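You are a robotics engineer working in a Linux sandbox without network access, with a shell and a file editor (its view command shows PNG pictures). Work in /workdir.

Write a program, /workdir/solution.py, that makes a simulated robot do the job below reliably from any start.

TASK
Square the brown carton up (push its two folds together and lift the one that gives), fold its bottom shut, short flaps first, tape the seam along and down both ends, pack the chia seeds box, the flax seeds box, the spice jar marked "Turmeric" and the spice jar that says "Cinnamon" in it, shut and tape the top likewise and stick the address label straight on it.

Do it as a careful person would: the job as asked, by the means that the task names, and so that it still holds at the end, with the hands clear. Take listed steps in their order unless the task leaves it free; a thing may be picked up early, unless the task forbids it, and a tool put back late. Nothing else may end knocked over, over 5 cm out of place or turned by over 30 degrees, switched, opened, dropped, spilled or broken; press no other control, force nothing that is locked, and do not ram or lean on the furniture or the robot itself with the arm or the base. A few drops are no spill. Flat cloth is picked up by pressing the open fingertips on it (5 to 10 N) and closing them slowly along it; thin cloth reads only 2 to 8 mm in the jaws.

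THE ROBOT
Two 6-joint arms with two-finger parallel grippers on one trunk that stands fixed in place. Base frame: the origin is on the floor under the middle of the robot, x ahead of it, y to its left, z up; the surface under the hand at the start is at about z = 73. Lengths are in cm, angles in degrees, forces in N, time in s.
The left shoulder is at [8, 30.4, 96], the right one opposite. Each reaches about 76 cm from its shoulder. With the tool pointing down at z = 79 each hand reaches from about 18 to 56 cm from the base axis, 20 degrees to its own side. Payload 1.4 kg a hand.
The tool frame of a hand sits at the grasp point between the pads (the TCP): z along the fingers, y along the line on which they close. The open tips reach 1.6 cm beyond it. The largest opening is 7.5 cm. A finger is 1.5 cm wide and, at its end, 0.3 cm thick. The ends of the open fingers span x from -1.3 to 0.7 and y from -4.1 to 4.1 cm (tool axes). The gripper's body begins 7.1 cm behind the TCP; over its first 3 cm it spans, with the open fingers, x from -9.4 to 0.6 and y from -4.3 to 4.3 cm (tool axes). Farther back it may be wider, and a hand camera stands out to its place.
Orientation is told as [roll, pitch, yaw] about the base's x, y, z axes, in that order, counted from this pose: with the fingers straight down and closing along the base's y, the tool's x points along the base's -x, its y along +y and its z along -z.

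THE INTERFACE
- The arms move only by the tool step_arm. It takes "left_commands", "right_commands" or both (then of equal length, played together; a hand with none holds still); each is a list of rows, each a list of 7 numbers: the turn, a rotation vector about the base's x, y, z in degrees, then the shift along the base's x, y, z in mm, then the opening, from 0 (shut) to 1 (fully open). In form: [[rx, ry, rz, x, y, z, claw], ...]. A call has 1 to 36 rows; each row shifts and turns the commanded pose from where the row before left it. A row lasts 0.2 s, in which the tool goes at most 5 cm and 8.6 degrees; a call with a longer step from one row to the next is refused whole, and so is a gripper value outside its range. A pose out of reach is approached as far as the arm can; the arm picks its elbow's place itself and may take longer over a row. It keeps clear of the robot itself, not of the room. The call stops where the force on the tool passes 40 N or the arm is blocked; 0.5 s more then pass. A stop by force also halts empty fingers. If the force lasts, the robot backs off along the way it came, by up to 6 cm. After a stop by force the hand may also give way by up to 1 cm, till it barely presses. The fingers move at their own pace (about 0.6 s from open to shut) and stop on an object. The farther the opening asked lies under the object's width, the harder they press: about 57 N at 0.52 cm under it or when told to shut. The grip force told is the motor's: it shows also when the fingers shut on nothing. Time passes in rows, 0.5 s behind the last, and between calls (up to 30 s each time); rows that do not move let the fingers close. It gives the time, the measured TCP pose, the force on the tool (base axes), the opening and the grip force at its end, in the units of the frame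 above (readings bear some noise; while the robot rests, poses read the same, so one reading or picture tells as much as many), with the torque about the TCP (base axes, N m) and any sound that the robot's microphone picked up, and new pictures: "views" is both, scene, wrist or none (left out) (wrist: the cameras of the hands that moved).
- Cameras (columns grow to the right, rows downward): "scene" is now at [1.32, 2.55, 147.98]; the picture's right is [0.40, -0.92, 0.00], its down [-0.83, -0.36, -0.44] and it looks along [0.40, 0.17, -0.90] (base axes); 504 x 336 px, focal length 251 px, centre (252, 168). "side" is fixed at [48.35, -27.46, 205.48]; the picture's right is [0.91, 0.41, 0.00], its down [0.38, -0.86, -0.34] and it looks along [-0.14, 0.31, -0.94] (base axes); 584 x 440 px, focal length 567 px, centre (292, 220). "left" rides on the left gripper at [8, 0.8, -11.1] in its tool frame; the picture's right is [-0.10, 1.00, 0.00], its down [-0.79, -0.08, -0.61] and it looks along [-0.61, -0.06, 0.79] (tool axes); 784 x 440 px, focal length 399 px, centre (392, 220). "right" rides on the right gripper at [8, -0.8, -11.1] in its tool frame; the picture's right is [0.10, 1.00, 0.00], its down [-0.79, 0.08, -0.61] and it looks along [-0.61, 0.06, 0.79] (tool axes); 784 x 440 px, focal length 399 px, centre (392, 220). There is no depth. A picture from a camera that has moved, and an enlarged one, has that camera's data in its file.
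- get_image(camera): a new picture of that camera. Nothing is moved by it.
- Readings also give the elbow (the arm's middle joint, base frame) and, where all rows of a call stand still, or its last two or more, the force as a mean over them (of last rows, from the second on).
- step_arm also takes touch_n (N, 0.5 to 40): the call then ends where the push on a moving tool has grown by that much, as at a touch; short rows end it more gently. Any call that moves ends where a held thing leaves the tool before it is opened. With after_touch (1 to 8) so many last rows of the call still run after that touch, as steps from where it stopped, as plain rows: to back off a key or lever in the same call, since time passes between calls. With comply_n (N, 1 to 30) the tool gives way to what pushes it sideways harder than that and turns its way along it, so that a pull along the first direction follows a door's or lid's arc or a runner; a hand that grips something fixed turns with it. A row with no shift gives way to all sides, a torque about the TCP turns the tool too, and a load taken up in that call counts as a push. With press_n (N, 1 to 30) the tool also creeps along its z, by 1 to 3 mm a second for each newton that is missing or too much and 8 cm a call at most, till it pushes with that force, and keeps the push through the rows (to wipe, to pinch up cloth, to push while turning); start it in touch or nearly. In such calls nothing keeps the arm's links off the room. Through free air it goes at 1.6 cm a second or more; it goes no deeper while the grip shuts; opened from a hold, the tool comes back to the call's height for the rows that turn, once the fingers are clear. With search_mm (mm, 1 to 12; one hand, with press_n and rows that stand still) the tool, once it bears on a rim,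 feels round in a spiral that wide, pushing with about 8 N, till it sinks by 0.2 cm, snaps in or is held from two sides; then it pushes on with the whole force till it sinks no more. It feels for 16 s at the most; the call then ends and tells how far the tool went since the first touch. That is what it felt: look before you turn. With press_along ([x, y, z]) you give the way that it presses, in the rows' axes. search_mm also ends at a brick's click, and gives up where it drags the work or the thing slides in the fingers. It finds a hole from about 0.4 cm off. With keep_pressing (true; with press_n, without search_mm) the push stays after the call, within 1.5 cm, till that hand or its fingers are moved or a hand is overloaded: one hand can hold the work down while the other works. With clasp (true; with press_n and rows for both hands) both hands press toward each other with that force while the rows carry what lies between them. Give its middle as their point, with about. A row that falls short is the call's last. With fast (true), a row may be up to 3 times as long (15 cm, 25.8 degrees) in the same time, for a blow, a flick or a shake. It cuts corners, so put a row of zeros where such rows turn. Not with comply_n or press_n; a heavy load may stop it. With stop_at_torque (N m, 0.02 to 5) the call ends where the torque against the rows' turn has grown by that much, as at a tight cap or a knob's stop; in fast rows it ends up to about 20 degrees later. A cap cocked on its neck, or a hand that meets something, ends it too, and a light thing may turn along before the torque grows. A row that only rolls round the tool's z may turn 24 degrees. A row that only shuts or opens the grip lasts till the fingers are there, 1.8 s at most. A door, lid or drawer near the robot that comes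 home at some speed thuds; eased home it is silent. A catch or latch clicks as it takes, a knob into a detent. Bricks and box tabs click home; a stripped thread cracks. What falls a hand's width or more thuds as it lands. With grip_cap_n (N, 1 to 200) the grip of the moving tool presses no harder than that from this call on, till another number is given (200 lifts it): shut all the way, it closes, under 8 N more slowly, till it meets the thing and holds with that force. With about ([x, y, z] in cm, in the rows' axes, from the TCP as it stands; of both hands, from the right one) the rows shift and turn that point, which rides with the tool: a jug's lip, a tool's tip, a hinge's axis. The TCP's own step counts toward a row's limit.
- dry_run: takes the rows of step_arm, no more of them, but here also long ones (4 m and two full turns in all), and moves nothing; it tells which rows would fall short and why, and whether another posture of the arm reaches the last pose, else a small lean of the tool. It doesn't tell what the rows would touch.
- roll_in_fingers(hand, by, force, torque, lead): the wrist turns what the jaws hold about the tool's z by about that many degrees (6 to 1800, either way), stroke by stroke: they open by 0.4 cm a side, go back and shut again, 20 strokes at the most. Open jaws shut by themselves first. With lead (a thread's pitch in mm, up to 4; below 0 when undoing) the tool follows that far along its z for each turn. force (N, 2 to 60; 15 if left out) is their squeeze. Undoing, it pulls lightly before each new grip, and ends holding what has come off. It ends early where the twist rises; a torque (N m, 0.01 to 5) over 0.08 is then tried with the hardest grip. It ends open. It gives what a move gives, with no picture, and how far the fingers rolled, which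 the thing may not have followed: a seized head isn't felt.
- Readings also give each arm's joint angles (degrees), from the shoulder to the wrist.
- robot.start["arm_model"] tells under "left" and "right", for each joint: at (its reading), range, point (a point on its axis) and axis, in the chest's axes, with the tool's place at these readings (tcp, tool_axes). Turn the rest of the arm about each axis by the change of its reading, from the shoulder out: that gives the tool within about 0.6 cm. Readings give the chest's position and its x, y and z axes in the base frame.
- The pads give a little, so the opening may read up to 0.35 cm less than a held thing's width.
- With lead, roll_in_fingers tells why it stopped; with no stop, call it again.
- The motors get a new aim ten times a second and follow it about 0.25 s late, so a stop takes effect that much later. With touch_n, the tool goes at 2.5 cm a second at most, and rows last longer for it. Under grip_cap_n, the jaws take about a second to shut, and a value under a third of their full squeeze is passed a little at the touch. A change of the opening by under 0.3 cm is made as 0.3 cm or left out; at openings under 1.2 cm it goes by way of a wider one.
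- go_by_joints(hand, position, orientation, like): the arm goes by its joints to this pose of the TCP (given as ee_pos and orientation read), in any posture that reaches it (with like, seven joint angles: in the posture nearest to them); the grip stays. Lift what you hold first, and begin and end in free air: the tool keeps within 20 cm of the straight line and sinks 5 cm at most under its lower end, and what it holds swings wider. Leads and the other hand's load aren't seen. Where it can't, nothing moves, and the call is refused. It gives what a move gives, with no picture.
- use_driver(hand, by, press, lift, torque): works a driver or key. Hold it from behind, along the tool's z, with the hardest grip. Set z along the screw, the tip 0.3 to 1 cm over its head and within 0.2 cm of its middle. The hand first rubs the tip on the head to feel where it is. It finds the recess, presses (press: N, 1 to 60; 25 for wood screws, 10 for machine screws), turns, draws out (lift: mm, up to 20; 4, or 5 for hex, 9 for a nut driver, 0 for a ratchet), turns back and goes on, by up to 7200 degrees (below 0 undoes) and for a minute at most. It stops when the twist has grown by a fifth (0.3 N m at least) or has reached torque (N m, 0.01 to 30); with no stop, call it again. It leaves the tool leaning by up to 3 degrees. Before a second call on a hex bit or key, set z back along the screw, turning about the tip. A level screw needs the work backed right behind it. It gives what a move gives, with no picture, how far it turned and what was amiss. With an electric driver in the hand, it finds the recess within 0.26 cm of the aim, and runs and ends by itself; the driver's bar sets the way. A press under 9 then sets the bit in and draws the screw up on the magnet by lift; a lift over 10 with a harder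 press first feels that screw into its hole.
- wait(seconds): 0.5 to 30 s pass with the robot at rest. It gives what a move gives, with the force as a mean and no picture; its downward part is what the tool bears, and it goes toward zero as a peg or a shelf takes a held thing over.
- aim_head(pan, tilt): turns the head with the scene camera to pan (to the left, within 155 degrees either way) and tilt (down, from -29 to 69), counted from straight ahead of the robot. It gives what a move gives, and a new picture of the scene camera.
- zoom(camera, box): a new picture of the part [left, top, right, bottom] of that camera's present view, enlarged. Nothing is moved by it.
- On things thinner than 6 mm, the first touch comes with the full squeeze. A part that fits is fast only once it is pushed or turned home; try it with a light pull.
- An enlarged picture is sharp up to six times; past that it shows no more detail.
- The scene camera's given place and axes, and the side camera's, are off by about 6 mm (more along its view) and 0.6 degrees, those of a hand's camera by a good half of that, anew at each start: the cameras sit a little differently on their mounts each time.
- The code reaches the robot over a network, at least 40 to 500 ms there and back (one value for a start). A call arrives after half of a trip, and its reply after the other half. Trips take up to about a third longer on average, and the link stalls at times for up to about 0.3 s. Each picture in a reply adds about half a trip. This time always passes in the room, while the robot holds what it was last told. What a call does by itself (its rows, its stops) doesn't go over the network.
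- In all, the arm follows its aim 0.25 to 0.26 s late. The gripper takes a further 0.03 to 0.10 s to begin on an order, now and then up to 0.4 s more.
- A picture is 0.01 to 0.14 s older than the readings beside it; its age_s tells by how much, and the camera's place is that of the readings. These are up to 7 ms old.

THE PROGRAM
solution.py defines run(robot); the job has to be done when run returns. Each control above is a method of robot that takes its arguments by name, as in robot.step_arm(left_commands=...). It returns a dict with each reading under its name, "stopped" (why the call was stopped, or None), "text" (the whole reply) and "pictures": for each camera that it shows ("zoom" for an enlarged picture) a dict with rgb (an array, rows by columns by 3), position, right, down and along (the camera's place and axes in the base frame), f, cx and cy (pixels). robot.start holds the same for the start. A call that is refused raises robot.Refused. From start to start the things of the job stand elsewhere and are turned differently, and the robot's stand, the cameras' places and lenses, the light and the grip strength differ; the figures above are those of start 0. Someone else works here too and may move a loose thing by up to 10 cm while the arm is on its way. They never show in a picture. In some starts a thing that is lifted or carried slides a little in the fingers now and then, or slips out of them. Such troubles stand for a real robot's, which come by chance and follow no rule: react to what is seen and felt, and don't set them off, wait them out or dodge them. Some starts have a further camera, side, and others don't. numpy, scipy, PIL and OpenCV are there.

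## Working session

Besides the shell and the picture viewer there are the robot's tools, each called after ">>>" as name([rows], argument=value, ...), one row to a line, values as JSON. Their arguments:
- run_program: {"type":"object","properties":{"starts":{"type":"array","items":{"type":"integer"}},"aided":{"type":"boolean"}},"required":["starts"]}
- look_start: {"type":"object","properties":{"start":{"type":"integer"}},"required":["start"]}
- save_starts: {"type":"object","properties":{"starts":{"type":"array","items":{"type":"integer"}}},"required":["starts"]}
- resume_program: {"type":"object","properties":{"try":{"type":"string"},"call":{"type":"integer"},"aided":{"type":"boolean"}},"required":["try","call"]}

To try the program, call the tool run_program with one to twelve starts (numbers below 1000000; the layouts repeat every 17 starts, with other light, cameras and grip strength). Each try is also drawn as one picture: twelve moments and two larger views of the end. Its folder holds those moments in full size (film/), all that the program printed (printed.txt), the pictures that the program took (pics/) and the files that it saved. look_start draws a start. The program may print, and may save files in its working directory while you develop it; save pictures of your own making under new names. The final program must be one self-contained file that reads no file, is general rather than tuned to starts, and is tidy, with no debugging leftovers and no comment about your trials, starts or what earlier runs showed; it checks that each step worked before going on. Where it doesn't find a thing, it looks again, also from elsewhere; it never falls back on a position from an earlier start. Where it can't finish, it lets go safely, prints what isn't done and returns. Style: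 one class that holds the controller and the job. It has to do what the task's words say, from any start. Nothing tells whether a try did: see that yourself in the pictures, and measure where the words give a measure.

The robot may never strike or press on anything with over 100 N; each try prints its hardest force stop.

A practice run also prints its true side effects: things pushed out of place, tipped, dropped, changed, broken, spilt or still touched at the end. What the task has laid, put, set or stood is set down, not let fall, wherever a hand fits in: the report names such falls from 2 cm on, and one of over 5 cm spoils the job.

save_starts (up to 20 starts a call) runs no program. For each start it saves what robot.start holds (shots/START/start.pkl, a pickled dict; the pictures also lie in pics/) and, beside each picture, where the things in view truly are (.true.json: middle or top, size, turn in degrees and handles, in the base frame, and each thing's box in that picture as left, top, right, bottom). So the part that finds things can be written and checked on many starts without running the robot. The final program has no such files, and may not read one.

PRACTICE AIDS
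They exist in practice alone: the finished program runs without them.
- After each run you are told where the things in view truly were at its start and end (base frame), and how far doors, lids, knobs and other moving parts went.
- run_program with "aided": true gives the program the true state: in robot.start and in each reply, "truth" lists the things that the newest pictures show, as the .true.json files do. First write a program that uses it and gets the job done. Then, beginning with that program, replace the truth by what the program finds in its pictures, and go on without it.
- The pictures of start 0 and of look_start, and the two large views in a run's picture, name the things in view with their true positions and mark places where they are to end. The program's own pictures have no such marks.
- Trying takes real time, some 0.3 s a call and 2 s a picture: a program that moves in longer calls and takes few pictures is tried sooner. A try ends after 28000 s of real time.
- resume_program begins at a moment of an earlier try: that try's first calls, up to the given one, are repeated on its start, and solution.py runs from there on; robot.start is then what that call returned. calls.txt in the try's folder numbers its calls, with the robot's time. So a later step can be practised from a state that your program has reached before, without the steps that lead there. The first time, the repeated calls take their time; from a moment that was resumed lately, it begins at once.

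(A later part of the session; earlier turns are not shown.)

```bash
cd /workdir && cat src/g_open.py src/h_carry.py
```

```text
    # ------------------------------------------------------------ squaring the carton up

    def floor_room(self, places, points):
        """How far points of something flat stay from trays and card, at each of its places (x, y, yaw)."""
        points = apply(standing(*np.moveaxis(places, -1, 0), TABLE + .5), points)
        return np.min([box_distance(points, (frame, half + 99 * Z)).min(-1)
                       for frame, half in self.solids['trays'] + self.solids['card']], 0)

    def align_carton(self):
        """Drags the flat carton to where there is room to open it, with its bottom flaps towards the robot."""
        u, v = grid(np.linspace(-1, 1, 11), np.linspace(-1, 1, 9))
        rim = np.column_stack([u * (LENGTH + WIDTH) / 2, v * (HEIGHT / 2 + FLAP), 0 * u])[np.maximum(abs(u), abs(v)) == 1]
        fingers = np.array([((LENGTH + WIDTH) / 2 + 2, side * 4.2, 0) for side in (1, -1)])

        def awkwardness(places):
            x, y, yaw = places.T
            room = self.floor_room(places, np.vstack([rim, fingers]))
            return (abs(x - 50) / 2 + abs(y + 20) / 8 + abs(wrap(yaw + 90)) / 8 + np.interp(room, (-9, .2, 1.5), (30, 1, 0))
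                    + 2 * np.maximum(self.table_edge + 12.8 - x, 0))

        places = np.column_stack(grid(np.arange(44, 55, 1.), np.arange(-32, -5, .5), np.arange(-98, -81, 4.)))
        goal = places[awkwardness(places).argmin()]
        for attempt in range(6):
            frame = self.carton['frame']
            here = np.r_[apply(frame, WIDTH / 2 * X)[:2], goal[2] + wrap(yaw_of(frame) - goal[2])]
            if np.diff(awkwardness(np.array([goal, here]))) < 1.6 + .5 * attempt:
                return
            share = np.linspace(0, 1, 13)[:, None]
            bends = np.column_stack(grid(np.arange(-6, 7, 1.5), np.arange(-6, 7, 1.5), [-20, 0, 20]))[:, None]
            ways = here + (goal - here) * share + bends * np.sin(np.pi * share)**.5
            room = np.minimum(self.floor_room(ways[:, 1:-1], rim), 1.5).mean(1)
            way = ways[np.argmax(room - np.linalg.norm(bends[:, 0] * (1, 1, .2), axis=1) / 40)]
            self.drag_carton(way[:max(2, np.cumprod(abs(way[:, 2] - here[2]) < 70).sum())])
            self.park()
            self.find_flat_carton(self.overview())
        raise Trouble('could not lay the carton straight')

    def drag_carton(self, places):
        """Slides the flat carton's middle through places (x, y, yaw) under a fingertip of each hand."""
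        places = np.concatenate([places[:1], places, places[-1:]])
        frames = standing(*places[:, :2].T, places[:, 2] - places[[0, -1], 2].mean(), TABLE + 2 * BOARD)
        roll, lean, slant = grid(np.arange(0, 360, 45), [15, 30], [0, .25, .5])
        ways, other = {}, ()
        for hand, side in SIDE.items():
            tips = apply(frames, 9.5 * side * Y)
            tips[[0, -1], 2] += 4
            grips = tool(np.column_stack([slant, -side * sin(lean), -cos(lean)]), X, np.zeros(3)) @ turn(Z, roll)
            ways[hand] = self.choose('drag the carton', hand, shift(tips) @ grips[:, None], self.obstacles(['carton', 'table']),
                                     (lean - 15) / 40 + slant, opening=0, other=other)
            other = self.along(hand, ways[hand], 0)
        for hand, way in ways.items():
            self.travel(hand, way[0], 0, hold=0)
        pushes = {}
        for hand, way in ways.items():
            heading = np.gradient(way[1:-1, :3, 3], axis=0)
            heading /= np.linalg.norm(heading, axis=1, keepdims=True) + .1
            pushes[hand] = [way[1], pushing(way[1], -5 * Z),
                            *(pushing(frame, 1.5 * ahead - 5 * Z) for frame, ahead in zip(way[2:-1], heading[1:])),
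                            pushing(way[-2], -5 * Z), way[-2], way[-1]]
        self.follow(pushes, step=1.3)
        self.carton = lying_carton(*apply(standing(*places[-1]), -WIDTH / 2 * X)[:2], places[-1, 2], 2)

    def fold_tip(self, carton, angle):
        """Where fingertips touch the lying carton's right wall, just under its upper fold, at a skew."""
        below = np.interp(angle, (36, 110), (.25, 1.5))
        return apply(carton['frame'], (LENGTH / 2 + .8 + WIDTH * cos(angle), WIDTH * (sin(angle) - .5) - BOARD - below, 0))

    def pin_poses(self, tips, leans):
        """Rows of poses in which the left fingertips come down on the lying carton's lowest flap from the robot's side."""
        e, up, near = self.carton['frame'][:3, :3].T
        slant, lean = grid([-.2, -.05, .1, .25, .4], leans)
        along = np.outer(slant, e) - np.outer(sin(lean), near) - np.outer(cos(lean), up)
        return tool(along[:, None], -e, np.array(tips)), abs(slant - .25) + abs(lean - leans[0]) / 15

    def fold_poses(self, tips):
        """Rows of poses in which the open right fingers push the lying carton's fold."""
        e, up, near = self.carton['frame'][:3, :3].T
        slant = np.array([-.3, -.15, .05, .2, .35])
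        return tool((np.outer(slant, e) - up)[:, None], -e, np.array(tips)), 2 * abs(slant - .05)

    def start_opening(self):
        """Holds the left fold's lower layer and pushes the right fold towards it, lifting it as it gives."""
        e, up, near = self.carton['frame'][:3, :3].T
        strip = apply(self.carton['frame'], (0, -WIDTH / 2 - BOARD, HEIGHT / 2 + FLAP))
        angles = (2, 6, 10, 15, 20, 28, 35, 42)
        tips = [self.fold_tip(self.carton, angle) for angle in angles]
        behind = tips[0] + .7 * e - .1 * up
        around = self.obstacles(['carton', 'table', 'trays'])
        ways, cost = self.pin_poses([strip + 4 * up, strip], [18])
        above, pin = self.choose('hold the flat carton', 'left', ways, around, cost, opening=0, other=())
        ways, cost = self.fold_poses([behind + 5 * up, behind, *tips, self.fold_tip(self.carton, 20) + 2 * e])
        way = self.choose('push the fold', 'right', ways, around, cost, opening=FULL_OPENING, other=self.along('left', pin, 0))
        self.travel('right', way[0], FULL_OPENING, hold=0)
        self.travel('left', above, 0, hold=0)
        pin = self.feel_for_strip(pin, near)
        self.follow({'left': [pushing(pin, -12 * up)], 'right': [way[1]]}, step=1, hold=2)
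        self.move('right', *(pushing(frame, -6 * e) for frame in way[2:-1]), step=.5, hold=8)
        self.move('right', pushing(way[-3], -3 * e), way[-1], shift(5 * up) @ way[-1], step=1)
        self.move('left', pin, shift(2 * near + 2 * up) @ pin, step=1)
        self.carton['skew'] = 18

    def feel_for_strip(self, edge, outwards):
        """Steps the left fingertips off the upper layer on to the narrow strip of the lower one that stands out."""
        def level_at(offset):
            frame = shift(offset * outwards) @ edge
            self.move('left', shift(1.8 * Z) @ self.aim['left'][0] if levels else shift(2 * Z) @ frame, shift(1.8 * Z) @ frame,
                      shift(.6 * Z) @ frame, pushing(shift(.3 * Z) @ frame, -2 * Z), step=.5, hold=2)
            return self.fingertip('left')[2]

        levels = []
        for offset in np.r_[-1.2, np.arange(-.5, 1.2, .17)]:
            levels.append(level_at(offset))
            self.note('probe', offset, (self.fingertip('left') - apply(edge, TIP * Z)) @ outwards, levels[-1] - TABLE)
            if levels[-1] < levels[0] - .28:
                return self.aim['left'][0]
        raise Trouble('did not feel the edge of the flat carton')

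    def overbend(self):
        """Pushes the half open carton well past square, as its creases spring back."""
        carton = self.carton
        e, up, near = carton['frame'][:3, :3].T
        goods = [solid for name in THINGS for solid in self.solids[name]]
        for slide in np.arange(np.clip(carton['frame'][1, 3] + 16, 0, 5), 9, .5):
            bent = carton_panels(dict(carton, frame=shift(slide * e) @ carton['frame'], skew=135))
            points = np.concatenate([np.linspace(*edge, 15) for edge in outline(bent.values())[0]])
            if min(box_distance(points, solid).min() for solid in goods) > 1.2:
                break
        angles = np.linspace(carton['skew'], 132, 12)
        slides = np.interp(angles, (max(60, angles[0]), 115), (0, slide))[:, None] * e
        spot = apply(carton['frame'], (1, -WIDTH / 2, HEIGHT / 2 + FLAP - .9))
        around = self.obstacles(['carton', 'table', 'trays'])
        ways, cost = self.pin_poses([spot + 3.5 * near + 2.5 * up, spot + up, *(spot + slides)], [40, 36, 32])
        pin = self.choose('hold the carton down', 'left', ways, around, cost, opening=0, other=())
        tips = [self.fold_tip(carton, angle) for angle in angles] + slides
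        back = [self.fold_tip(carton, angle) + slides[-1] for angle in (115, 100, 85, 70)]
        ways, cost = self.fold_poses([tips[0] + 2.5 * e + 4 * up, tips[0] + 2.5 * e, *tips, *back, back[-1] + 5 * up])
        way = self.choose('push the fold', 'right', ways, around, cost, opening=FULL_OPENING, other=self.along('left', pin[-1], 0))
        self.travel('left', pin[0], 0, hold=0)
        self.travel('right', way[0], FULL_OPENING, hold=0)
        self.follow({'left': [pin[1], pin[2], pushing(pin[2], -12 * up)], 'right': [way[1]] * 3}, step=1)
        drag = 3.5 * np.minimum(np.linalg.norm(np.diff(slides, axis=0, prepend=0), axis=1) * 3, 1)
        self.follow({'left': [pushing(frame, pull * e - 12 * up) for frame, pull in zip(pin[2:], drag)],
                     'right': [pushing(frame, -3 * e) for frame in way[2:-5]]}, step=1)
        self.call('wait', seconds=8)
        self.move('right', *way[-5:], step=1.5)
        self.move('left', pin[-1], shift(slides[-1]) @ pin[0], step=1)
        self.carton = dict(carton, frame=shift(slides[-1]) @ carton['frame'], skew=88)

    # ------------------------------------------------------------ moving the carton between two fingertips

    def carry_carton(self, frames, axle, squeeze=6., bias=0.):
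        """Takes the carton through poses with a fingertip on each end wall, so that it is free to swing about them.

        axle is their middle in the carton's frame; bias sets them off in opposite senses to keep an open tube square.
        """
        frames = np.concatenate([frames[:1], frames[:1], frames, frames[-1:], frames[-1:]])
        gaps = np.r_[3.5, 2.2, np.full(len(frames) - 4, .25), 2.2, 3.5]
        lifts = np.r_[4, np.zeros(len(frames) - 2), 4]
        panels = moving_panels([dict(self.carton, frame=frame) for frame in frames])
        obstacles = self.obstacles(['carton']) + list(panels.values())
        yaws = np.unwrap(yaw_of(frames), period=360)
        lean, slant, roll, lag = grid([25, 38, 50, 62], [-.2, .15, .5], np.arange(0, 360, 30), [0, .4])
        ways, other = {}, ()
        for hand in ('left', 'right'):
            end = -SIDE[hand]
            points = axle + np.outer(end * (LENGTH / 2 + BOARD + gaps), X) + end * bias * Y
            tips = (frames[:, :3, :3] @ points[..., None])[..., 0] + frames[:, :3, 3] + np.outer(lifts, Z)
            along = np.column_stack([-end * sin(lean), slant, -cos(lean)])
            grips = tool(along, -Y, np.zeros(3)) @ turn(Z, roll)
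            headings = yaws - np.outer(lag, yaws - yaws[np.abs(wrap(yaws + 90)).argmin()])
            cost = abs(lean - 38) / 40 + abs(slant - .15) + abs(sin(roll)) / 3 + lag / 2
            ways[hand] = self.choose('take hold of the carton', hand, shift(tips) @ turn(Z, headings) @ grips[:, None],
                                     obstacles, cost, opening=0, tips=6, other=other)
            other = self.along(hand, ways[hand], 0)
        for hand, way in ways.items():
            self.travel(hand, way[0], 0, hold=0)
        pushes = {hand: [pushing(pose, SIDE[hand] * squeeze * frame[:3, 0]) for pose, frame in zip(way[2:-2], frames[2:-2])]
                  for hand, way in ways.items()}
        self.follow({hand: way[1:3] for hand, way in ways.items()}, step=.8)
        self.follow({hand: way[:1] for hand, way in pushes.items()}, hold=2)
        self.follow(pushes, step=1.2, hold=2)
        self.carton = dict(self.carton, frame=frames[-1])
        self.follow({hand: way[-3:] for hand, way in ways.items()}, step=1)

    def resting(self, frame, x, y):
        """The carton's pose, moved so that it rests on the table with its middle over x, y."""
        points = np.concatenate([corners(panel) for panel in carton_panels(dict(self.carton, frame=frame)).values()])
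        return shift((x - frame[0, 3], y - frame[1, 3], TABLE - points[:, 2].min())) @ frame

    def tumble_carton(self, place, **options):
        """Tips the carton a quarter turn away from the robot and sets it down at a place (x, y)."""
        start = self.carton['frame']
        panels = np.concatenate([corners(panel) for panel in carton_panels(self.carton).values()])
        ahead = np.cross(Z, start[:3, 0])
        reach, height = ((panels - start[:3, 3]) @ ahead).max(), start[2, 3] - TABLE
        level = turn(Z, wrap(-90 - yaw_of(start))) @ start
        x, y = place
        pivots = [min(start[0, 3] + reach, 55)] * 6 + [x - height] * 5
        tilts = [0, 10, 20, 30, 40, 50, 50, 60, 70, 80, 90]
        frames = [shift(-.3 * Z * (tilt > 0)) @ self.resting(turn(Y, tilt) @ level, pivot - reach * cos(tilt) + height * sin(tilt), y)
                  for pivot, tilt in zip(pivots, tilts)]
        frames = [start, shift(.5 * Z) @ start, shift(.5 * Z) @ frames[0], *frames[1:6],
                  shift(1.8 * Z) @ frames[5], shift(1.8 * Z) @ frames[6], *frames[6:]]
        self.carry_carton(np.array(frames), -3.5 * ahead @ start[:3, :3], **options)
        self.carton['frame'] = shift(.3 * Z) @ frames[-1]

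    # ------------------------------------------------------------ holding the carton by a flap

    def flap_grips(self, hand, wall, states, gap, aside=0., **options):
        """Rows of poses that take an upper flap between the fingers, go with it through states and leave it.

        The hand comes in so far aside of the flap's first place. Returns the rows, their rating and where they grip.
        """
        place, depth, lean, side = grid(np.arange(-7, 7.1, 1.75), [3.7, 4.7], np.arange(-75, 76, 7.5), [1, -1])
        along = np.outer(sin(lean), X) - np.outer(cos(lean), Z)
        middle = np.column_stack([place, np.full(len(place), -BOARD / 2), depth])
        grips = tool(along, np.cross(np.outer(side, Y), along), middle + TIP * along)
        flap = box(np.eye(4), (-LENGTH / 2, -BOARD, -HEIGHT), (LENGTH / 2, 0, FLAP))
        free = (box_distance(apply(grips, HAND_BALLS[:, :3]), flap) - HAND_BALLS[:, 3]).min(1) > .4
        states = [states[0], states[0], *states, states[-1], states[-1]]
        flaps = np.array([flap_frame(state, wall, state['upper'][wall]) for state in states])
        flaps[[0, -1]] = flaps[[0, -1]] @ shift(5.5 * Z)
        flaps[:2] = flaps[:2] @ shift(aside * Y)
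        ways = flaps @ grips[free, None]
        panels = [panel for name, panel in moving_panels(states).items() if name != ('upper', wall)]
        openings = np.r_[gap, gap, np.full(len(states) - 4, BOARD), gap, gap]
        rating = self.rate(hand, ways, self.obstacles(['carton']) + panels, opening=openings, tips=4, **options)
        return ways, rating, place[free], depth[free], lean[free]

    def take_flap(self, hand, way, gap):
        self.travel(hand, way[0], gap, hold=0)
        self.move(hand, way[1], step=1.2)
        self.move(hand, way[2], opening=0, step=.3, hold=5, grip_cap_n=25)
        if not .08 < self.width(hand) < .7:
            self.leave_flap(hand, way[1::-1], gap)
            raise Trouble('did not get hold of the flap')

    def leave_flap(self, hand, way, gap):
        self.move(hand, way[-2], step=1, hold=0)
        self.grip(hand, gap, hold=2)
        self.move(hand, way[-1], step=1.5, hold=0)

    def stand_up(self, place):
        """Lifts the lying carton by its uppermost near flap and stands it on its far end, at a place (x, y)."""
        start = self.carton['frame']
        wall = FAR if start[2, 1] > 0 else NEAR
        twist = wrap(-90 - yaw_of(start))
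        share = np.linspace(0, 1, 10)
        middles = start[:2, 3] + np.outer(share**2, place - start[:2, 3])
        frames = [shift(1.5 * Z) @ self.resting(turn(Y, 90 * t) @ turn(Z, twist * t) @ start, *middle)
                  for t, middle in zip(share, middles)]
        states = [dict(self.carton, frame=frame) for frame in (*frames[1:], shift(-1.7 * Z) @ frames[-1])]
        for bend in (10, 15, 20):
            bent = dict(self.carton, upper=self.carton['upper'] - bend * np.eye(4)[wall])
            ways, rating, along, depth, _ = self.flap_grips('left', wall, [bent, *states], 3.4, 4.5 * sin(bend))
            if rating.max() > .3:
                break
        way = ways[self.best('stand the carton up', rating, abs(along) / 20 + depth / 5)]
        self.take_flap('left', way, 3.4)
        self.move('left', *way[3:-2], step=1.5, hold=2)
        self.carton = dict(self.carton, frame=shift(.2 * Z) @ states[-1]['frame'])
        self.leave_flap('left', way, 3.4)
```

>>> run_program(starts=[3,6,5], aided=true)

```text
start 3: the program ran to its end; ended at 383 s after 107 calls; force stops 0; side effects: none; picture: runs/052_start3/film.png
truly, at the start (base frame, cm): brown carton middle [47.2, -14.4, 73.2], turned -86.0 degrees; chia seeds box middle [43.1, 16.8, 77.2], turned -76.0 degrees; brown carton inside top [43.0, -14.6, 79.8], turned -86.0 degrees; flax seeds box middle [45.0, 6.3, 77.2], turned -85.0 degrees; spice jar middle [34.7, 15.1, 77.0], turned -70.0 degrees; spice jar middle [36.6, 4.7, 77.0], turned -88.0 degrees; address label middle [53.9, 13.5, 81.0], turned -80.0 degrees; lid middle [34.7, 15.1, 79.9], turned -70.0 degrees; lid middle [36.6, 4.7, 79.9], turned -88.0 degrees; brown carton left bottom flap middle [39.3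, -12.3, 73.8], turned to 0.0 degrees (shut 90.0, open 0.0); brown carton front bottom flap middle [39.1, -14.9, 73.2], turned to 0.0 degrees (shut 90.0, open 0.0); parcel parts tray middle [47.9, 12.4, 73.4], turned -80.0 degrees; brown carton left wall middle [47.1, -11.9, 73.8], turned to 2.0 degrees (shut 90.0, open 0.0); brown carton back bottom flap middle [39.9, -27.8, 74.0], turned to 0.0 degrees (shut 90.0, open 0.0); label feeder middle [57.7, 14.1, 77.2], turned -80.0 degrees; brown carton back wall middle [48.0, -27.3, 74.0], turned to 178.0 degrees (shut 90.0, open 0.0)
truly, at the end (base frame, cm): brown carton middle [31.7, -15.4, 84.4], turned -90.0 degrees; chia seeds box middle [43.1, 16.8, 77.2], turned -76.0 degrees; brown carton inside top [38.4, -15.5, 88.6], turned -90.0 degrees; flax seeds box middle [45.0, 6.3, 77.2], turned -85.0 degrees; spice jar middle [34.7, 15.1, 77.0], turned -70.0 degrees; spice jar middle [36.6, 4.7, 77.0], turned -88.0 degrees; address label middle [53.9, 13.5, 81.0], turned -80.0 degrees; brown carton back bottom flap middle [44.5, -19.2, 92.5], turned to 0.9 degrees (shut 90.0, open 0.0); brown carton right bottom flap middle [38.0, -26.5, 92.1], turned to 0.0 degrees (shut 90.0, open 0.0); brown carton back wall middle [44.5, -19.2, 84.4], turned to 106.7 degrees (shut 90.0, open 0.0); brown carton front bottom flap middle [31.7, -15.4, 92.5], turned to 0.1 degrees (shut 90.0, open 0.0); brown carton left bottom flap middle [38.2, -8.2, 92.1], turned to 0.4 degrees (shut 90.0, open 0.0); brown carton right wall middle [38.0, -26.5, 84.4], turned to 73.3 degrees (shut 90.0, open 0.0); brown carton left wall middle [38.2, -8.2, 84.4], turned to 73.3 degrees (shut 90.0, open 0.0); brown carton back top flap middle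 [44.5, -19.2, 76.3], turned to 0.0 degrees (shut 90.0, open 0.0); brown carton right top flap middle [38.0, -26.5, 76.7], turned to -0.0 degrees (shut 90.0, open 0.0)
truly, parts that move: brown carton left bottom flap turns from 90 (shut) to 0 (open) degrees: 0 at the start, 0 to 0.5 on the way, 0.4 at the end; brown carton front bottom flap turns from 90 (shut) to 0 (open) degrees: 0 at the start, 0 to 0.1 on the way, 0.1 at the end; brown carton left wall turns from 90 (shut) to 0 (open) degrees: 2 at the start, 2 to 125 on the way, 73.3 at the end; brown carton back bottom flap turns from 90 (shut) to 0 (open) degrees: 0 at the start, -10.9 to 0.9 on the way, 0.9 at the end; brown carton back wall turns from 90 (shut) to 0 (open) degrees: 178 at the start, 55 to 178 on the way, 106.7 at the end; brown carton left top flap turns from 90 (shut) to 0 (open) degrees: 0 at the start, 0 to 0 on the way, 0 at the end; brown carton front top flap turns from 90 (shut) to 0 (open) degrees: 0 at the start, 0 to 0 on the way, 0 at the end; brown carton right bottom flap turns from 90 (shut) to 0 (open) degrees: -0 at the start, -0 to -0 on the way, 0 at the end
   cal 0.06 [-0.4   0.19  0.51  0.14  0.09 -0.1 ] []
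   touch [30.98 -9.84 72.39]
   touch [44.82 -2.86 72.31]
   touch [ 30.96 -25.91  73.24]
   touch [ 35.97 -25.91  73.25]
   cal 0.07 [-0.23  0.1   0.4   0.13 -0.04 -0.01] [-0.01 -0.01 -0.01  0.02]
[51] survey t=168 real=176 cpu=31
  flat q=0.00 at [ 48.1  -13.99  79.85] yaw -86.3 skew 2 up [0. 0. 0. 0.] [52]  C=[47.2, -14.4, 73.2] yaw -86.0 tilt 0
[63] aligned t=220 real=216 cpu=33
  flat q=0.00 at [ 49.09 -13.23  79.85] yaw -88.7 skew 2 up [0. 0. 0. 0.] [64]  C=[48.2, -13.6, 73.2] yaw -89.0 tilt 0
   probe -1.20 -1.18 1.07
   probe -0.50 -0.71 1.08
   probe -0.33 -0.54 1.03
   probe -0.16 -0.46 1.06
   probe 0.01 -0.24 1.03
   probe 0.18 -0.09 1.03
   probe 0.35 0.40 0.39
  started q=0.36 at [ 48.91 -12.42  79.85] yaw -87.2 skew 18 up [ 0. -0. -0.  0.] [83]  C=[48.2, -12.9, 73.2] yaw -87.0 tilt 0
[83] started t=291 real=295 cpu=34
  bent q=0.35 at [ 49.49 -13.2   79.85] yaw -83.9 skew 78 up [ 0. -0. -0.  0.] [96]  C=[48.7, -13.6, 73.2] yaw -84.0 tilt 0
[96] square t=348 real=361 cpu=37
  stood q=0.31 at [ 39.39 -15.28  84.3 ] yaw -90.8 skew 74 up [-0. -1.  0.  0.] [107]  C=[31.7, -15.4, 84.4] yaw -90.0 tilt 90 rightW=73
[107] stood t=381 real=398 cpu=39

start 6: the program ran to its end; ended at 403 s after 119 calls; force stops 0; side effects: none; picture: runs/052_start6/film.png
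truly, at the start (base frame, cm): brown carton middle [44.8, -28.2, 73.2], turned 29.0 degrees; chia seeds box middle [45.8, 25.5, 77.2], turned -154.0 degrees; brown carton inside top [46.8, -31.9, 79.8], turned 29.0 degrees; flax seeds box middle [35.9, 21.4, 77.2], turned -163.0 degrees; spice jar middle [42.4, 33.2, 77.0], turned -148.0 degrees; spice jar middle [32.7, 29.3, 77.0], turned -166.0 degrees; address label middle [44.8, 14.1, 81.0], turned -158.0 degrees; brown carton left top flap middle [38.9, -22.6, 73.8], turned to 0.0 degrees (shut 90.0, open 0.0); brown carton front top flap middle [40.9, -21.0, 73.2], turned to 0.0 degrees (shut 90.0, open 0.0); lid middle [32.7, 29.3, 79.9], turned -166.0 degrees; lid middle [42.4, 33.2, 79.9], turned -148.0 degrees; brown carton left wall middle [42.6, -29.4, 73.8], turned to 2.0 degrees (shut 90.0, open 0.0); brown carton back top flap middle [52.3, -14.8, 74.0], turned to 0.0 degrees (shut 90.0, open 0.0); brown carton right top flap middle [54.7, -13.9, 73.4], turned to -0.0 degrees (shut 90.0, open 0.0); label feeder middle [46.3, 10.6, 77.2], turned -158.0 degrees; brown carton back wall middle [56.2, -21.9, 74.0], turned to 178.0 degrees (shut 90.0, open 0.0)
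truly, at the end (base frame, cm): brown carton middle [33.1, -15.5, 84.4], turned -91.0 degrees; chia seeds box middle [45.8, 25.5, 77.2], turned -154.0 degrees; brown carton inside top [39.8, -15.6, 88.6], turned -91.0 degrees; flax seeds box middle [35.9, 21.4, 77.2], turned -163.0 degrees; spice jar middle [42.4, 33.2, 77.0], turned -148.0 degrees; spice jar middle [32.7, 29.3, 77.0], turned -166.0 degrees; address label middle [44.8, 14.1, 81.0], turned -158.0 degrees; brown carton back bottom flap middle [46.2, -17.8, 92.5], turned to 1.4 degrees (shut 90.0, open 0.0); brown carton right bottom flap middle [39.6, -25.8, 92.1], turned to -0.1 degrees (shut 90.0, open 0.0); brown carton left bottom flap middle [39.8, -7.5, 92.1], turned to 0.4 degrees (shut 90.0, open 0.0); brown carton front bottom flap middle [33.1, -15.5, 92.5], turned to 0.1 degrees (shut 90.0, open 0.0); brown carton back wall middle [46.3, -17.8, 84.4], turned to 99.6 degrees (shut 90.0, open 0.0); brown carton right wall middle [39.6, -25.8, 84.4], turned to 80.4 degrees (shut 90.0, open 0.0); brown carton left wall middle [39.8, -7.4, 84.4], turned to 80.4 degrees (shut 90.0, open 0.0); brown carton back top flap middle [46.3, -17.8, 76.3], turned to 0.5 degrees (shut 90.0, open 0.0); brown carton right top flap middle [39.6, -25.8, 76.7], turned to -0.0 degrees (shut 90.0, open 0.0)
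truly, parts that move: brown carton left top flap turns from 90 (shut) to 0 (open) degrees: 0 at the start, 0 to 0 on the way, 0 at the end; brown carton front top flap turns from 90 (shut) to 0 (open) degrees: 0 at the start, 0 to 0 on the way, 0 at the end; brown carton left wall turns from 90 (shut) to 0 (open) degrees: 2 at the start, 2 to 129.8 on the way, 80.4 at the end; brown carton back top flap turns from 90 (shut) to 0 (open) degrees: 0 at the start, 0 to 0.6 on the way, 0.5 at the end; brown carton right top flap turns from 90 (shut) to 0 (open) degrees: -0 at the start, -0 to -0 on the way, -0 at the end; brown carton back wall turns from 90 (shut) to 0 (open) degrees: 178 at the start, 50.2 to 178 on the way, 99.6 at the end; brown carton left bottom flap turns from 90 (shut) to 0 (open) degrees: 0 at the start, 0 to 0.5 on the way, 0.4 at the end; brown carton front bottom flap turns from 90 (shut) to 0 (open) degrees: 0 at the start, 0 to 0.1 on the way, 0.1 at the end
   cal 0.05 [-0.43 -0.2   0.2   0.4  -0.35 -0.03] []
   touch [30.14 -9.8  72.58]
   touch [49.58 -9.74 72.49]
   touch [ 29.91 -26.02  73.27]
   touch [ 55.   -36.96  73.18]
   cal 0.05 [-0.23 -0.22  0.33  0.47 -0.45  0.06] [ 0.   -0.02  0.02  0.  ]
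[50] survey t=154 real=167 cpu=31
  flat q=0.00 at [ 44.52 -28.08  79.85] yaw 28.9 skew 2 up [0. 0. 0. 0.] [51]  C=[44.8, -28.2, 73.2] yaw 29.0 tilt 0
[75] aligned t=248 real=246 cpu=35
  flat q=0.00 at [ 51.37 -13.92  79.85] yaw -87.6 skew 2 up [0. 0. 0. 0.] [76]  C=[51.7, -14.0, 73.2] yaw -88.0 tilt 0
   probe -1.20 -1.21 1.07
   probe -0.50 -0.61 1.03
   probe -0.33 -0.42 1.02
   probe -0.16 -0.33 1.05
   probe 0.01 -0.25 1.05
   probe 0.18 0.01 0.99
   probe 0.35 0.06 0.94
   probe 0.52 0.33 0.39
  started q=0.38 at [ 51.24 -13.11  79.85] yaw -85.6 skew 17 up [ 0.  0. -0.  0.] [96]  C=[51.7, -13.2, 73.2] yaw -86.0 tilt 0
[96] started t=321 real=327 cpu=37
  bent q=0.37 at [ 51.69 -13.76  79.85] yaw -83.1 skew 83 up [-0. -0. -0.  0.] [108]  C=[52.2, -13.9, 73.2] yaw -83.0 tilt 0
[108] square t=374 real=390 cpu=39
  stood q=0.31 at [ 39.6  -15.65  84.3 ] yaw -91.7 skew 80 up [-1. -1.  0.  0.] [119]  C=[33.1, -15.5, 84.4] yaw -91.0 tilt 90 rightW=80
[119] stood t=401 real=422 cpu=41

start 5: the program crashed; ended at 352 s after 106 calls; force stops 0; side effects: none; picture: runs/052_start5/film.png
truly, at the start (base frame, cm): brown carton middle [34.4, -13.4, 73.2], turned -92.0 degrees; chia seeds box middle [36.9, 15.4, 77.2], turned -87.0 degrees; brown carton inside top [30.2, -13.3, 79.8], turned -92.0 degrees; flax seeds box middle [36.7, 4.7, 77.2], turned -96.0 degrees; spice jar middle [28.4, 15.4, 77.0], turned -81.0 degrees; spice jar middle [28.2, 4.9, 77.0], turned -99.0 degrees; address label middle [46.9, 10.1, 81.0], turned -91.0 degrees; lid middle [28.4, 15.4, 79.9], turned -81.0 degrees; lid middle [28.2, 4.9, 79.9], turned -99.0 degrees; brown carton left wall middle [34.5, -10.9, 73.8], turned to 2.0 degrees (shut 90.0, open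 0.0); brown carton left bottom flap middle [26.7, -10.7, 73.8], turned to 0.0 degrees (shut 90.0, open 0.0); brown carton front bottom flap middle [26.3, -13.2, 73.2], turned to 0.0 degrees (shut 90.0, open 0.0); brown carton left top flap middle [42.2, -11.1, 73.8], turned to 0.0 degrees (shut 90.0, open 0.0); parcel parts tray middle [40.8, 10.2, 73.4], turned -91.0 degrees; brown carton front top flap middle [42.5, -13.6, 73.2], turned to 0.0 degrees (shut 90.0, open 0.0); brown carton back wall middle [34.1, -26.4, 74.0], turned to 178.0 degrees (shut 90.0, open 0.0)
truly, at the end (base frame, cm): brown carton middle [49.6, -14.9, 73.2], turned -90.0 degrees; chia seeds box middle [36.9, 15.5, 77.2], turned -87.0 degrees; brown carton inside top [45.3, -14.8, 79.9], turned -90.0 degrees; flax seeds box middle [36.7, 4.8, 77.2], turned -96.0 degrees; spice jar middle [28.4, 15.4, 77.0], turned -81.0 degrees; spice jar middle [28.2, 4.9, 77.0], turned -99.0 degrees; address label middle [46.9, 10.1, 81.0], turned -91.0 degrees; brown carton left bottom flap middle [41.8, -12.3, 73.8], turned to 0.5 degrees (shut 90.0, open 0.0); brown carton front bottom flap middle [41.4, -14.8, 73.2], turned to -0.0 degrees (shut 90.0, open 0.0); brown carton left wall middle [49.6, -12.3, 73.8], turned to 2.0 degrees (shut 90.0, open 0.0); lid middle [28.2, 4.9, 79.9], turned -99.0 degrees; brown carton back bottom flap middle [41.4, -27.8, 74.0], turned to 0.1 degrees (shut 90.0, open 0.0); brown carton right bottom flap middle [41.7, -30.3, 73.4], turned to -0.1 degrees (shut 90.0, open 0.0); brown carton back wall middle [49.5, -27.8, 74.0], turned to 178.0 degrees (shut 90.0, open 0.0); brown carton left top flap middle [57.3, -12.4, 73.8], turned to 0.1 degrees (shut 90.0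, open 0.0); brown carton front top flap middle [57.7, -14.9, 73.2], turned to 0.0 degrees (shut 90.0, open 0.0)
truly, parts that move: brown carton left wall turns from 90 (shut) to 0 (open) degrees: 2 at the start, 2 to 2 on the way, 2 at the end; brown carton left bottom flap turns from 90 (shut) to 0 (open) degrees: 0 at the start, 0 to 0.6 on the way, 0.5 at the end; brown carton front bottom flap turns from 90 (shut) to 0 (open) degrees: 0 at the start, -0.1 to 0 on the way, -0 at the end; brown carton left top flap turns from 90 (shut) to 0 (open) degrees: 0 at the start, 0 to 0.1 on the way, 0.1 at the end; brown carton front top flap turns from 90 (shut) to 0 (open) degrees: 0 at the start, 0 to 0 on the way, 0 at the end; brown carton back wall turns from 90 (shut) to 0 (open) degrees: 178 at the start, 178 to 178 on the way, 178 at the end; brown carton back bottom flap turns from 90 (shut) to 0 (open) degrees: 0 at the start, 0 to 0.1 on the way, 0.1 at the end; brown carton back top flap turns from 90 (shut) to 0 (open) degrees: 0 at the start, 0 to 0.2 on the way, 0.2 at the end
   cal 0.06 [ 0.04  0.5   0.8   0.67 -0.82  0.34] []
   touch [46.83 -9.58 72.4 ]
   touch [49.54 -9.65 72.26]
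   touch [ 46.84 -25.9   72.77]
   touch [ 49.8  -25.76  72.75]
   cal 0.06 [ 0.14  0.43  0.59  0.79 -0.91  0.36] [ 0.   -0.01 -0.   -0.01]
[50] survey t=151 real=161 cpu=31
  flat q=0.00 at [ 34.23 -13.32  79.85] yaw -91.6 skew 2 up [0. 0. 0. 0.] [51]  rightW=2
[65] aligned t=209 real=209 cpu=33
  flat q=0.00 at [ 48.8  -12.41  79.85] yaw -92.0 skew 2 up [0. 0. 0. 0.] [66]  
   probe -1.20 -1.00 1.04
   probe -0.50 -0.69 1.07
   probe -0.33 -0.53 1.06
   probe -0.16 -0.37 1.08
   probe 0.01 -0.18 1.06
   probe 0.18 -0.01 0.95
   probe 0.35 0.43 0.36
  started q=0.40 at [ 48.54 -10.8   79.85] yaw -92.3 skew 5 up [ 0. -0.  0.  0.] [86]  
[86] started t=278 real=291 cpu=35
  bent q=0.19 at [ 49.25 -14.8   79.85] yaw -90.1 skew 93 up [ 0. -0.  0.  0.] [98]  C=[49.6, -14.9, 73.2] yaw -90.0 tilt 0
[98] square t=329 real=353 cpu=37
Traceback (most recent call last):
  File "solution.py", line 1477, in run
    b.stand_up((max(39, b.table_edge + 9), -16)); b.mine('stood', b.measure_carton(skew=5, flaps=4)); b.mark('stood')
    ~~~~~~~~~~^^^^^^^^^^^^^^^^^^^^^^^^^^^^^^^^^^
  File "solution.py", line 1400, in stand_up
    self.take_flap('left', way, 3.4)
    ~~~~~~~~~~~~~~^^^^^^^^^^^^^^^^^^
  File "solution.py", line 1377, in take_flap
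    raise Trouble('did not get hold of the flap')
<run_path>.Trouble: did not get hold of the flap
```

View /workdir/runs/052_start5/film.png

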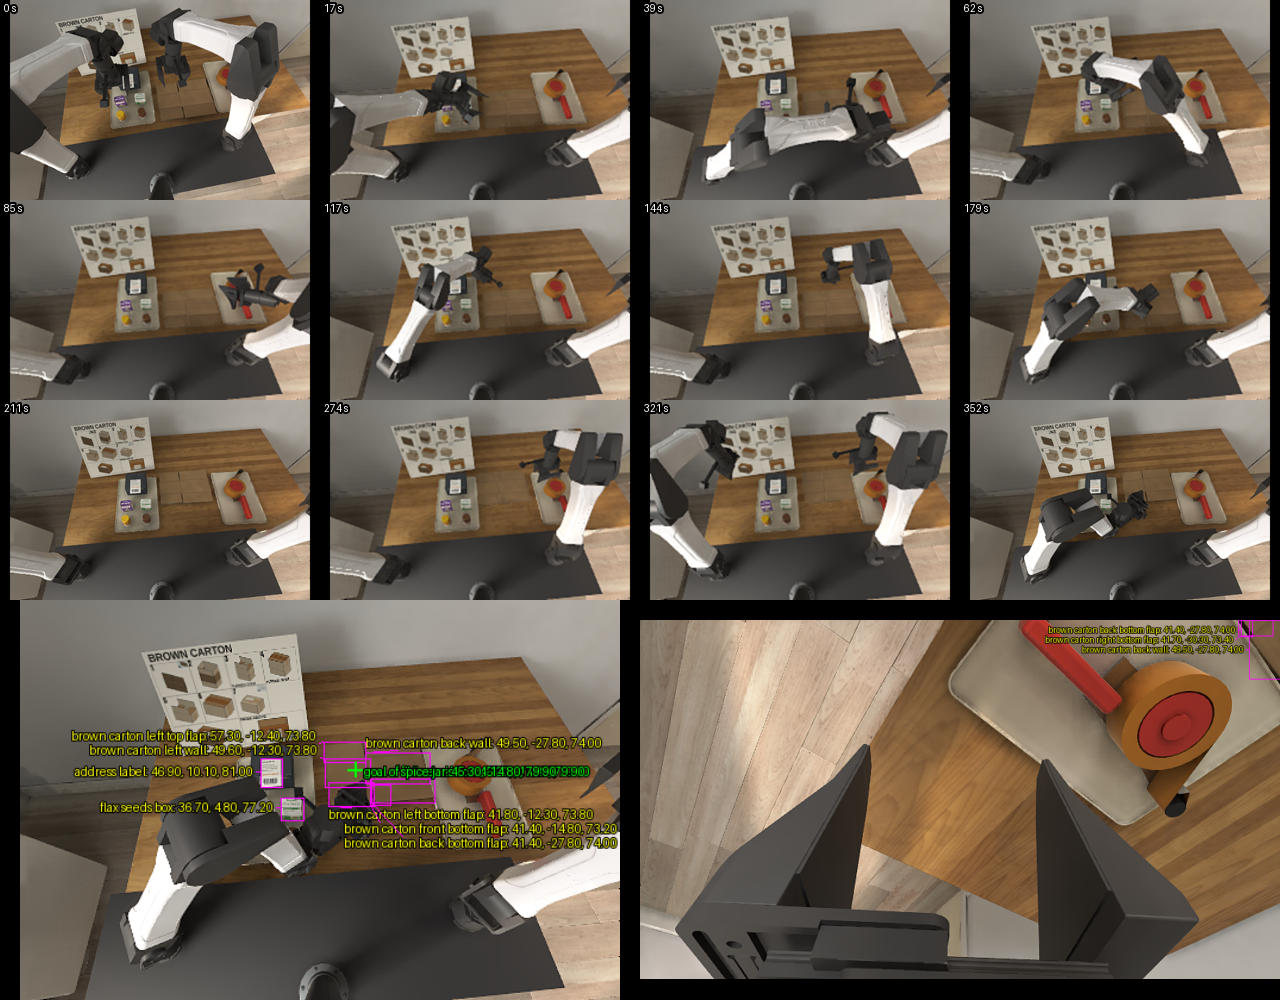

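```bash
cd /workdir && sed -n 64,90p runs/052_start5/calls.txt | cut -c1-260; ls runs/052_start5 runs/052_start5/film; cat S.py; cat build
```

```text
64 209.5 s zoom
65 209.6 s zoom
66 211.0 s get_image
67 212.4 s step_arm
68 216.7 s step_arm
69 222.0 s step_arm
70 227.2 s step_arm
71 230.3 s step_arm
72 233.7 s step_arm
73 236.9 s step_arm
74 240.1 s step_arm
75 243.3 s step_arm
76 246.5 s step_arm
77 249.6 s step_arm
78 251.6 s step_arm
79 259.0 s step_arm
80 262.6 s step_arm
81 265.0 s step_arm
82 269.5 s step_arm
83 273.9 s step_arm
84 277.5 s step_arm
85 277.6 s zoom
86 279.0 s get_image
87 286.0 s step_arm
88 290.4 s step_arm
89 293.2 s step_arm
90 300.4 s step_arm
runs/052_start5:
calls.txt
film
film.png
pics
printed.txt
solution.py
st_0050_survey.pkl
st_0065_aligned.pkl
st_0086_started.pkl
st_0098_square.pkl

runs/052_start5/film:
00_0s.png
01_17s.png
02_39s.png
03_62s.png
04_85s.png
05_117s.png
06_144s.png
07_179s.png
08_211s.png
09_274s.png
10_321s.png
11_352s.png
"""from S import * : the program's code for offline work"""
import glob as _g, sys as _s
_src=''.join(open(f).read() for f in sorted(_g.glob('/workdir/src/[a-y]_*.py')))+'\n\nSTATE=None\n'+open('/workdir/dev/wrap.py').read()
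open('/tmp/S_src.py','w').write(_src)
exec(compile(_src,'/tmp/S_src.py','exec'))
import glob, json, os, sys
from PIL import Image
def loadpic(f):
    d=json.load(open(f.replace('.png','.json')))
    d={k:(np.array(v) if isinstance(v,list) else v) for k,v in d.items()}
    d['rgb']=np.array(Image.open(f).convert('RGB')); return d
def sheet(ims,cols,scale=1,out='/workdir/view/a.png'):
    ims=[cv2.resize(i,None,fx=scale,fy=scale,interpolation=cv2.INTER_AREA if scale<1 else cv2.INTER_CUBIC) for i in ims]
    ims=[i if i.ndim==3 else np.dstack([i]*3) for i in ims]
    h=max(i.shape[0] for i in ims); w=max(i.shape[1] for i in ims); rows=-(-len(ims)//cols)
    M=np.zeros((h*rows,w*cols,3),np.uint8)
    for k,i in enumerate(ims): M[k//cols*h:k//cols*h+i.shape[0],k%cols*w:k%cols*w+i.shape[1]]=i
    Image.fromarray(M).save(out)
def label(im,t): 
    im=np.ascontiguousarray(im); cv2.putText(im,str(t),(3,22),0,.8,(0,0,0),4); cv2.putText(im,str(t),(3,22),0,.8,(255,255,0),2); return im
if os.path.exists('/workdir/view/a.png'): os.remove('/workdir/view/a.png')
def truth(s):
    T={}
    for f in glob.glob(f'/workdir/shots/{s%17}/pics/*.true.json'):
        for t in json.load(open(f))['things']:
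            if t not in T.setdefault(t['name'],[]) and all(t.get('centre')!=u.get('centre') for u in T[t['name']]): T[t['name']].append(t)
    return T
def latest(s,name): return fetch(sorted(glob.glob(f'/workdir/runs/*_start{s}/{name}.pkl'))[-1])
def draw(pic,model,values,im=None,col=(0,255,255),crop=3):
    im=pic['rgb'].copy() if im is None else im; edges,solids=model(np.array(values,float))
    P=np.concatenate([np.linspace(a,b,max(2,int(np.linalg.norm(b-a)/.45))) for a,b in edges])
    P=P[~hidden(pic['position'],P,solids+pic.get('solids',[]),pic.get('balls'))]; uv=project(pic,P)
    for u,v in uv:
        if 0<=u<im.shape[1]-1 and 0<=v<im.shape[0]-1: im[int(round(v)),int(round(u))]=col; 
    if crop is None: return im
    m=crop*pic['f']/80; lo=np.maximum(uv.min(0)-m,0).astype(int); hi=(uv.max(0)+m).astype(int)
    return im[lo[1]:hi[1],lo[0]:hi[0]]
class Still:
    def __init__(s,start): s.start=pickle.load(open(f'/workdir/shots/{start%17}/start.pkl','rb'))
#!/usr/bin/env python3
"""build [dev/x.py [state.pkl]]: concatenates src/ (+ dev wrapper, test file, embedded state) into solution.py"""
import sys,glob,py_compile,base64,os
os.chdir('/workdir')
s=''.join(open(f).read() for f in sorted(glob.glob('src/[a-y]_*.py')))
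if len(sys.argv)>1:
    st=base64.b64encode(open(sys.argv[2],'rb').read()).decode() if len(sys.argv)>2 else None
    s+='\n\nSTATE='+repr(st)+'\n'+open('dev/wrap.py').read()+'\n'+open(sys.argv[1]).read()
else: s+=open('src/z_run.py').read()
open('solution.py','w').write(s); py_compile.compile('solution.py',doraise=True)
```

```bash
cd /workdir && python3 - <<'E'
import re
p='src/g_open.py'; s=open(p).read()
s=s.replace("""        self.follow({'left': [pushing(frame, pull * e - 12 * up) for frame, pull in zip(pin[2:], drag)],
                     'right': [pushing(frame, -3 * e) for frame in way[2:-5]]}, step=1)
""","""        pushes = [(cos(angle) * up * (angle > 90) - sin(angle) * e) * np.interp(angle, (100, 134), (3, 5.5)) for angle in angles]
        self.follow({'left': [pushing(frame, pull * e - 12 * up) for frame, pull in zip(pin[2:], drag)],
                     'right': [pushing(frame, push) for frame, push in zip(way[2:-5], pushes)]}, step=1)
""").replace("angles = np.linspace(carton['skew'], 132, 12)","angles = np.linspace(carton['skew'], 134, 12)")
open(p,'w').write(s)
E
cat > dev/t2.py <<'E'
def run(robot):
    b = Dev(robot); b.verbose = True
    print(b.solids['trays'][1][0][:3,3], yaw_of(b.solids['trays'][1][0]))
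    f = b.follow
    def follow(ways, **o):
        if 'right' in ways and len(ways['right']) == 8:
            for w in ways['right']:
                f({'right': [w]}, **dict(o, hold=1)); print('aim', apply(w[0], TIP*Z), 'at', b.fingertip('right'), b.fingertip('left'), b.reading['right_contact_force'])
            b.call('get_image', camera='right'); b.snap()
            return
        r = f(ways, **o)
        if 'right' in ways: print('R aim', apply(b.aim['right'][0], TIP*Z), 'at', b.fingertip('right'))
        return r
    b.follow = follow
    b.start_opening(); b.mine('started', b.measure_carton(skew=8))
E
./build dev/t2.py runs/052_start5/st_0065_aligned.pkl
```

```text
(no output)
```

>>> resume_program(try="052_start5", call=65, aided=true)

```text
start 5: the program ran to its end; ended at 283 s after 29 calls; force stops 0; side effects: none; picture: runs/053_start5/film.png
truly, at the start (base frame, cm): brown carton middle [34.4, -13.4, 73.2], turned -92.0 degrees; chia seeds box middle [36.9, 15.4, 77.2], turned -87.0 degrees; brown carton inside top [30.2, -13.3, 79.8], turned -92.0 degrees; flax seeds box middle [36.7, 4.7, 77.2], turned -96.0 degrees; spice jar middle [28.4, 15.4, 77.0], turned -81.0 degrees; spice jar middle [28.2, 4.9, 77.0], turned -99.0 degrees; address label middle [46.9, 10.1, 81.0], turned -91.0 degrees; lid middle [28.4, 15.4, 79.9], turned -81.0 degrees; lid middle [28.2, 4.9, 79.9], turned -99.0 degrees; brown carton left wall middle [34.5, -10.9, 73.8], turned to 2.0 degrees (shut 90.0, open 0.0); brown carton left bottom flap middle [26.7, -10.7, 73.8], turned to 0.0 degrees (shut 90.0, open 0.0); brown carton front bottom flap middle [26.3, -13.2, 73.2], turned to 0.0 degrees (shut 90.0, open 0.0); brown carton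 left top flap middle [42.2, -11.1, 73.8], turned to 0.0 degrees (shut 90.0, open 0.0); parcel parts tray middle [40.8, 10.2, 73.4], turned -91.0 degrees; brown carton front top flap middle [42.5, -13.6, 73.2], turned to 0.0 degrees (shut 90.0, open 0.0); brown carton back wall middle [34.1, -26.4, 74.0], turned to 178.0 degrees (shut 90.0, open 0.0)
truly, at the end (base frame, cm): brown carton middle [48.9, -11.0, 73.2], turned -92.0 degrees; chia seeds box middle [36.9, 15.5, 77.2], turned -87.0 degrees; brown carton inside top [44.6, -10.9, 79.8], turned -92.0 degrees; flax seeds box middle [36.7, 4.8, 77.2], turned -96.0 degrees; spice jar middle [28.4, 15.4, 77.0], turned -81.0 degrees; spice jar middle [28.2, 4.9, 77.0], turned -99.0 degrees; address label middle [46.9, 10.1, 81.0], turned -91.0 degrees; red tape gun middle [39.3, -48.0, 76.4], turned -3.0 degrees; parcel fittings tray middle [39.4, -48.6, 73.4], turned -93.0 degrees; lid middle [28.4, 15.4, 79.9], turned -81.0 degrees
truly, parts that move: brown carton left wall turns from 90 (shut) to 0 (open) degrees: 2 at the start, 2 to 2 on the way, 2 at the end; brown carton left bottom flap turns from 90 (shut) to 0 (open) degrees: 0 at the start, 0 to 0.5 on the way, 0.2 at the end; brown carton front bottom flap turns from 90 (shut) to 0 (open) degrees: 0 at the start, 0 to 0.3 on the way, 0.3 at the end; brown carton left top flap turns from 90 (shut) to 0 (open) degrees: 0 at the start, 0 to 0 on the way, 0 at the end; brown carton front top flap turns from 90 (shut) to 0 (open) degrees: 0 at the start, 0 to 0.2 on the way, 0.2 at the end; brown carton back wall turns from 90 (shut) to 0 (open) degrees: 178 at the start, 178 to 178 on the way, 178 at the end; brown carton back bottom flap turns from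 90 (shut) to 0 (open) degrees: 0 at the start, 0 to 0 on the way, -0 at the end; brown carton back top flap turns from 90 (shut) to 0 (open) degrees: 0 at the start, 0 to 0.2 on the way, 0.2 at the end
[ 39.37 -48.7   73.45] 86.83778588848718
  hold the flat carton ok 2/5  why left #3 1.00: margin 52@0 q=[ 58.  55.  72.  32.  96. -37.] jump 6 room 2.0@1 (solid 2.0 ball 49/63 at [34. -0. 84.] box [37.  5. 77.] [2.7 1.7 3.6]) z=[ 0.29 -0.25 -0.92] x=[ 0.11  0.97 -0.23]
  push the fold ok 2/5  why right #3 0.79: margin 31@9 q=[ -4.  37.  91.  52. 101.  89.] jump 9 room 0.9@1 (solid 0.9 ball 21/63 at [ 43. -41.  81.] box [ 43. -47.  76.] [5.4 5.5 2.9]) z=[-0.01 -0.2  -0.98] x=[ 0.04  0.98 -0.2 ]
R aim [ 20.  -55.   98.4] at [ 20.13 -54.84  98.37]
R aim [ 47.96 -35.89  78.1 ] at [ 47.94 -35.72  78.33]
   probe -1.20 -0.96 1.07
   probe -0.50 -0.67 1.09
   probe -0.33 -0.46 1.08
   probe -0.16 -0.34 1.07
   probe 0.01 -0.20 1.06
   probe 0.18 0.02 0.97
   probe 0.35 0.51 0.14
R aim [ 47.96 -35.89  73.1 ] at [ 48.13 -35.74  73.44]
aim [ 47.99 -35.19  73.2 ] at [ 48.27 -33.39  73.49] [ 36.77 -11.76  72.93] [1.1, -3.6, -1.1]
aim [ 47.99 -35.12  74.11] at [ 48.19 -33.37  73.79] [ 36.76 -11.76  72.93] [1.7, -3.2, -1.1]
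aim [ 47.99 -35.    75.01] at [ 48.1  -33.33  74.7 ] [ 36.77 -11.76  72.93] [-0.4, -3.3, -1.3]
aim [ 48.   -34.75  76.11] at [ 48.16 -33.22  75.92] [ 36.78 -11.75  72.93] [0.4, -3.4, -1.0]
aim [ 48.01 -34.41  77.2 ] at [ 48.17 -33.08  77.02] [ 36.78 -11.75  72.93] [-0.3, -4.8, 0.1]
aim [ 48.04 -33.67  78.85] at [ 48.26 -32.78  78.69] [ 36.78 -11.75  72.93] [-0.6, -5.1, -0.3]
aim [ 48.07 -32.85  80.21] at [ 48.37 -32.43  80.18] [ 36.78 -11.75  72.93] [0.2, -5.0, 0.8]
aim [ 48.11 -31.86  81.35] at [ 48.44 -32.04  81.47] [ 36.78 -11.75  72.93] [0.0, -6.9, 0.7]
R aim [ 47.94 -36.41  82.2 ] at [ 47.76 -36.14  81.87]
R aim [ 20.  -55.   98.4] at [ 19.72 -54.78  98.29]
  started q=0.42 at [ 48.63 -10.77  79.85] yaw -92.5 skew 5 up [ 0.  0.  0. -0.] [94]  C=[48.9, -11.0, 73.2] yaw -92.0 tilt 0
```

```bash
cd /workdir && python3 - <<'E'
p='src/g_open.py'; s=open(p).read()
a=s.index("    def feel_for_strip"); b=s.index("    def overbend")
s=s[:a]+'''    def pin_strip(self, edge, outwards):
        """Steps the left fingertips off the upper layer on to the narrow strip of the lower one that stands out."""
        levels = []
        for offset in np.r_[-1.2, np.arange(-.45, 1.2, .14)]:
            frame = shift(offset * outwards) @ edge
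            self.move('left', shift(1.8 * Z) @ frame, shift(.3 * Z) @ frame, step=.5)
            levels.append(self.fingertip('left')[2])
            self.note('probe', offset, (self.fingertip('left') - apply(edge, TIP * Z)) @ outwards, levels[-1] - TABLE)
            if levels[-1] < levels[0] - .25:
                self.move('left', shift(.1 * Z) @ frame, pushing(shift(.2 * Z) @ frame, -12 * Z), step=.3, hold=2)
                self.note('pinned', (self.fingertip('left') - apply(edge, TIP * Z)) @ outwards, self.fingertip('left')[2] - TABLE)
                return shift(.2 * Z) @ frame
            self.move('left', shift(1.8 * Z) @ frame, step=1, hold=0)
        raise Trouble('did not feel the edge of the flat carton')

'''+s[b:]
s=s.replace("""        pin = self.feel_for_strip(pin, near)
        self.follow({'left': [pushing(pin, -12 * up)], 'right': [way[1]]}, step=1, hold=2)
""","""        pin = self.pin_strip(pin, near)
        self.move('right', way[1], step=1, hold=2)
""")
s+='''
    def square_up(self):
        """Opens the flat carton to a square tube that lies on its front wall."""
        for _ in range(9):
            if self.carton['skew'] < 9:
                self.align_carton()
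                self.start_opening()
            else:
                self.overbend()
            self.mine('sq', self.measure_lying_carton())
            if self.carton['skew'] > 86:
                return
        if self.carton['skew'] < 78:
            raise Trouble('could not square the carton up')

    def measure_lying_carton(self):
        """Measures the lying carton, however far it has opened."""
        expected, fits = self.carton, []
        for skew in expected['skew'], 2, 20, 45, 70, 90:
            self.carton = dict(expected, skew=skew)
            fits.append((self.measure_carton(skew=8), self.carton))
            if fits[-1][0] > .3:
                break
        quality, self.carton = max(fits, key=lambda fit: fit[0])
        return quality
'''
open(p,'w').write(s)
E
cat > dev/t2.py <<'E'
def run(robot):
    b = Dev(robot); b.verbose = False
    b.square_up(); b.mark('square')
    b.stand_up((max(39, b.table_edge + 9), -16)); b.mine('stood', b.measure_carton(skew=5, flaps=4)); b.mark('stood')
E
./build dev/t2.py runs/052_start5/st_0065_aligned.pkl
```

```text
(no output)
```

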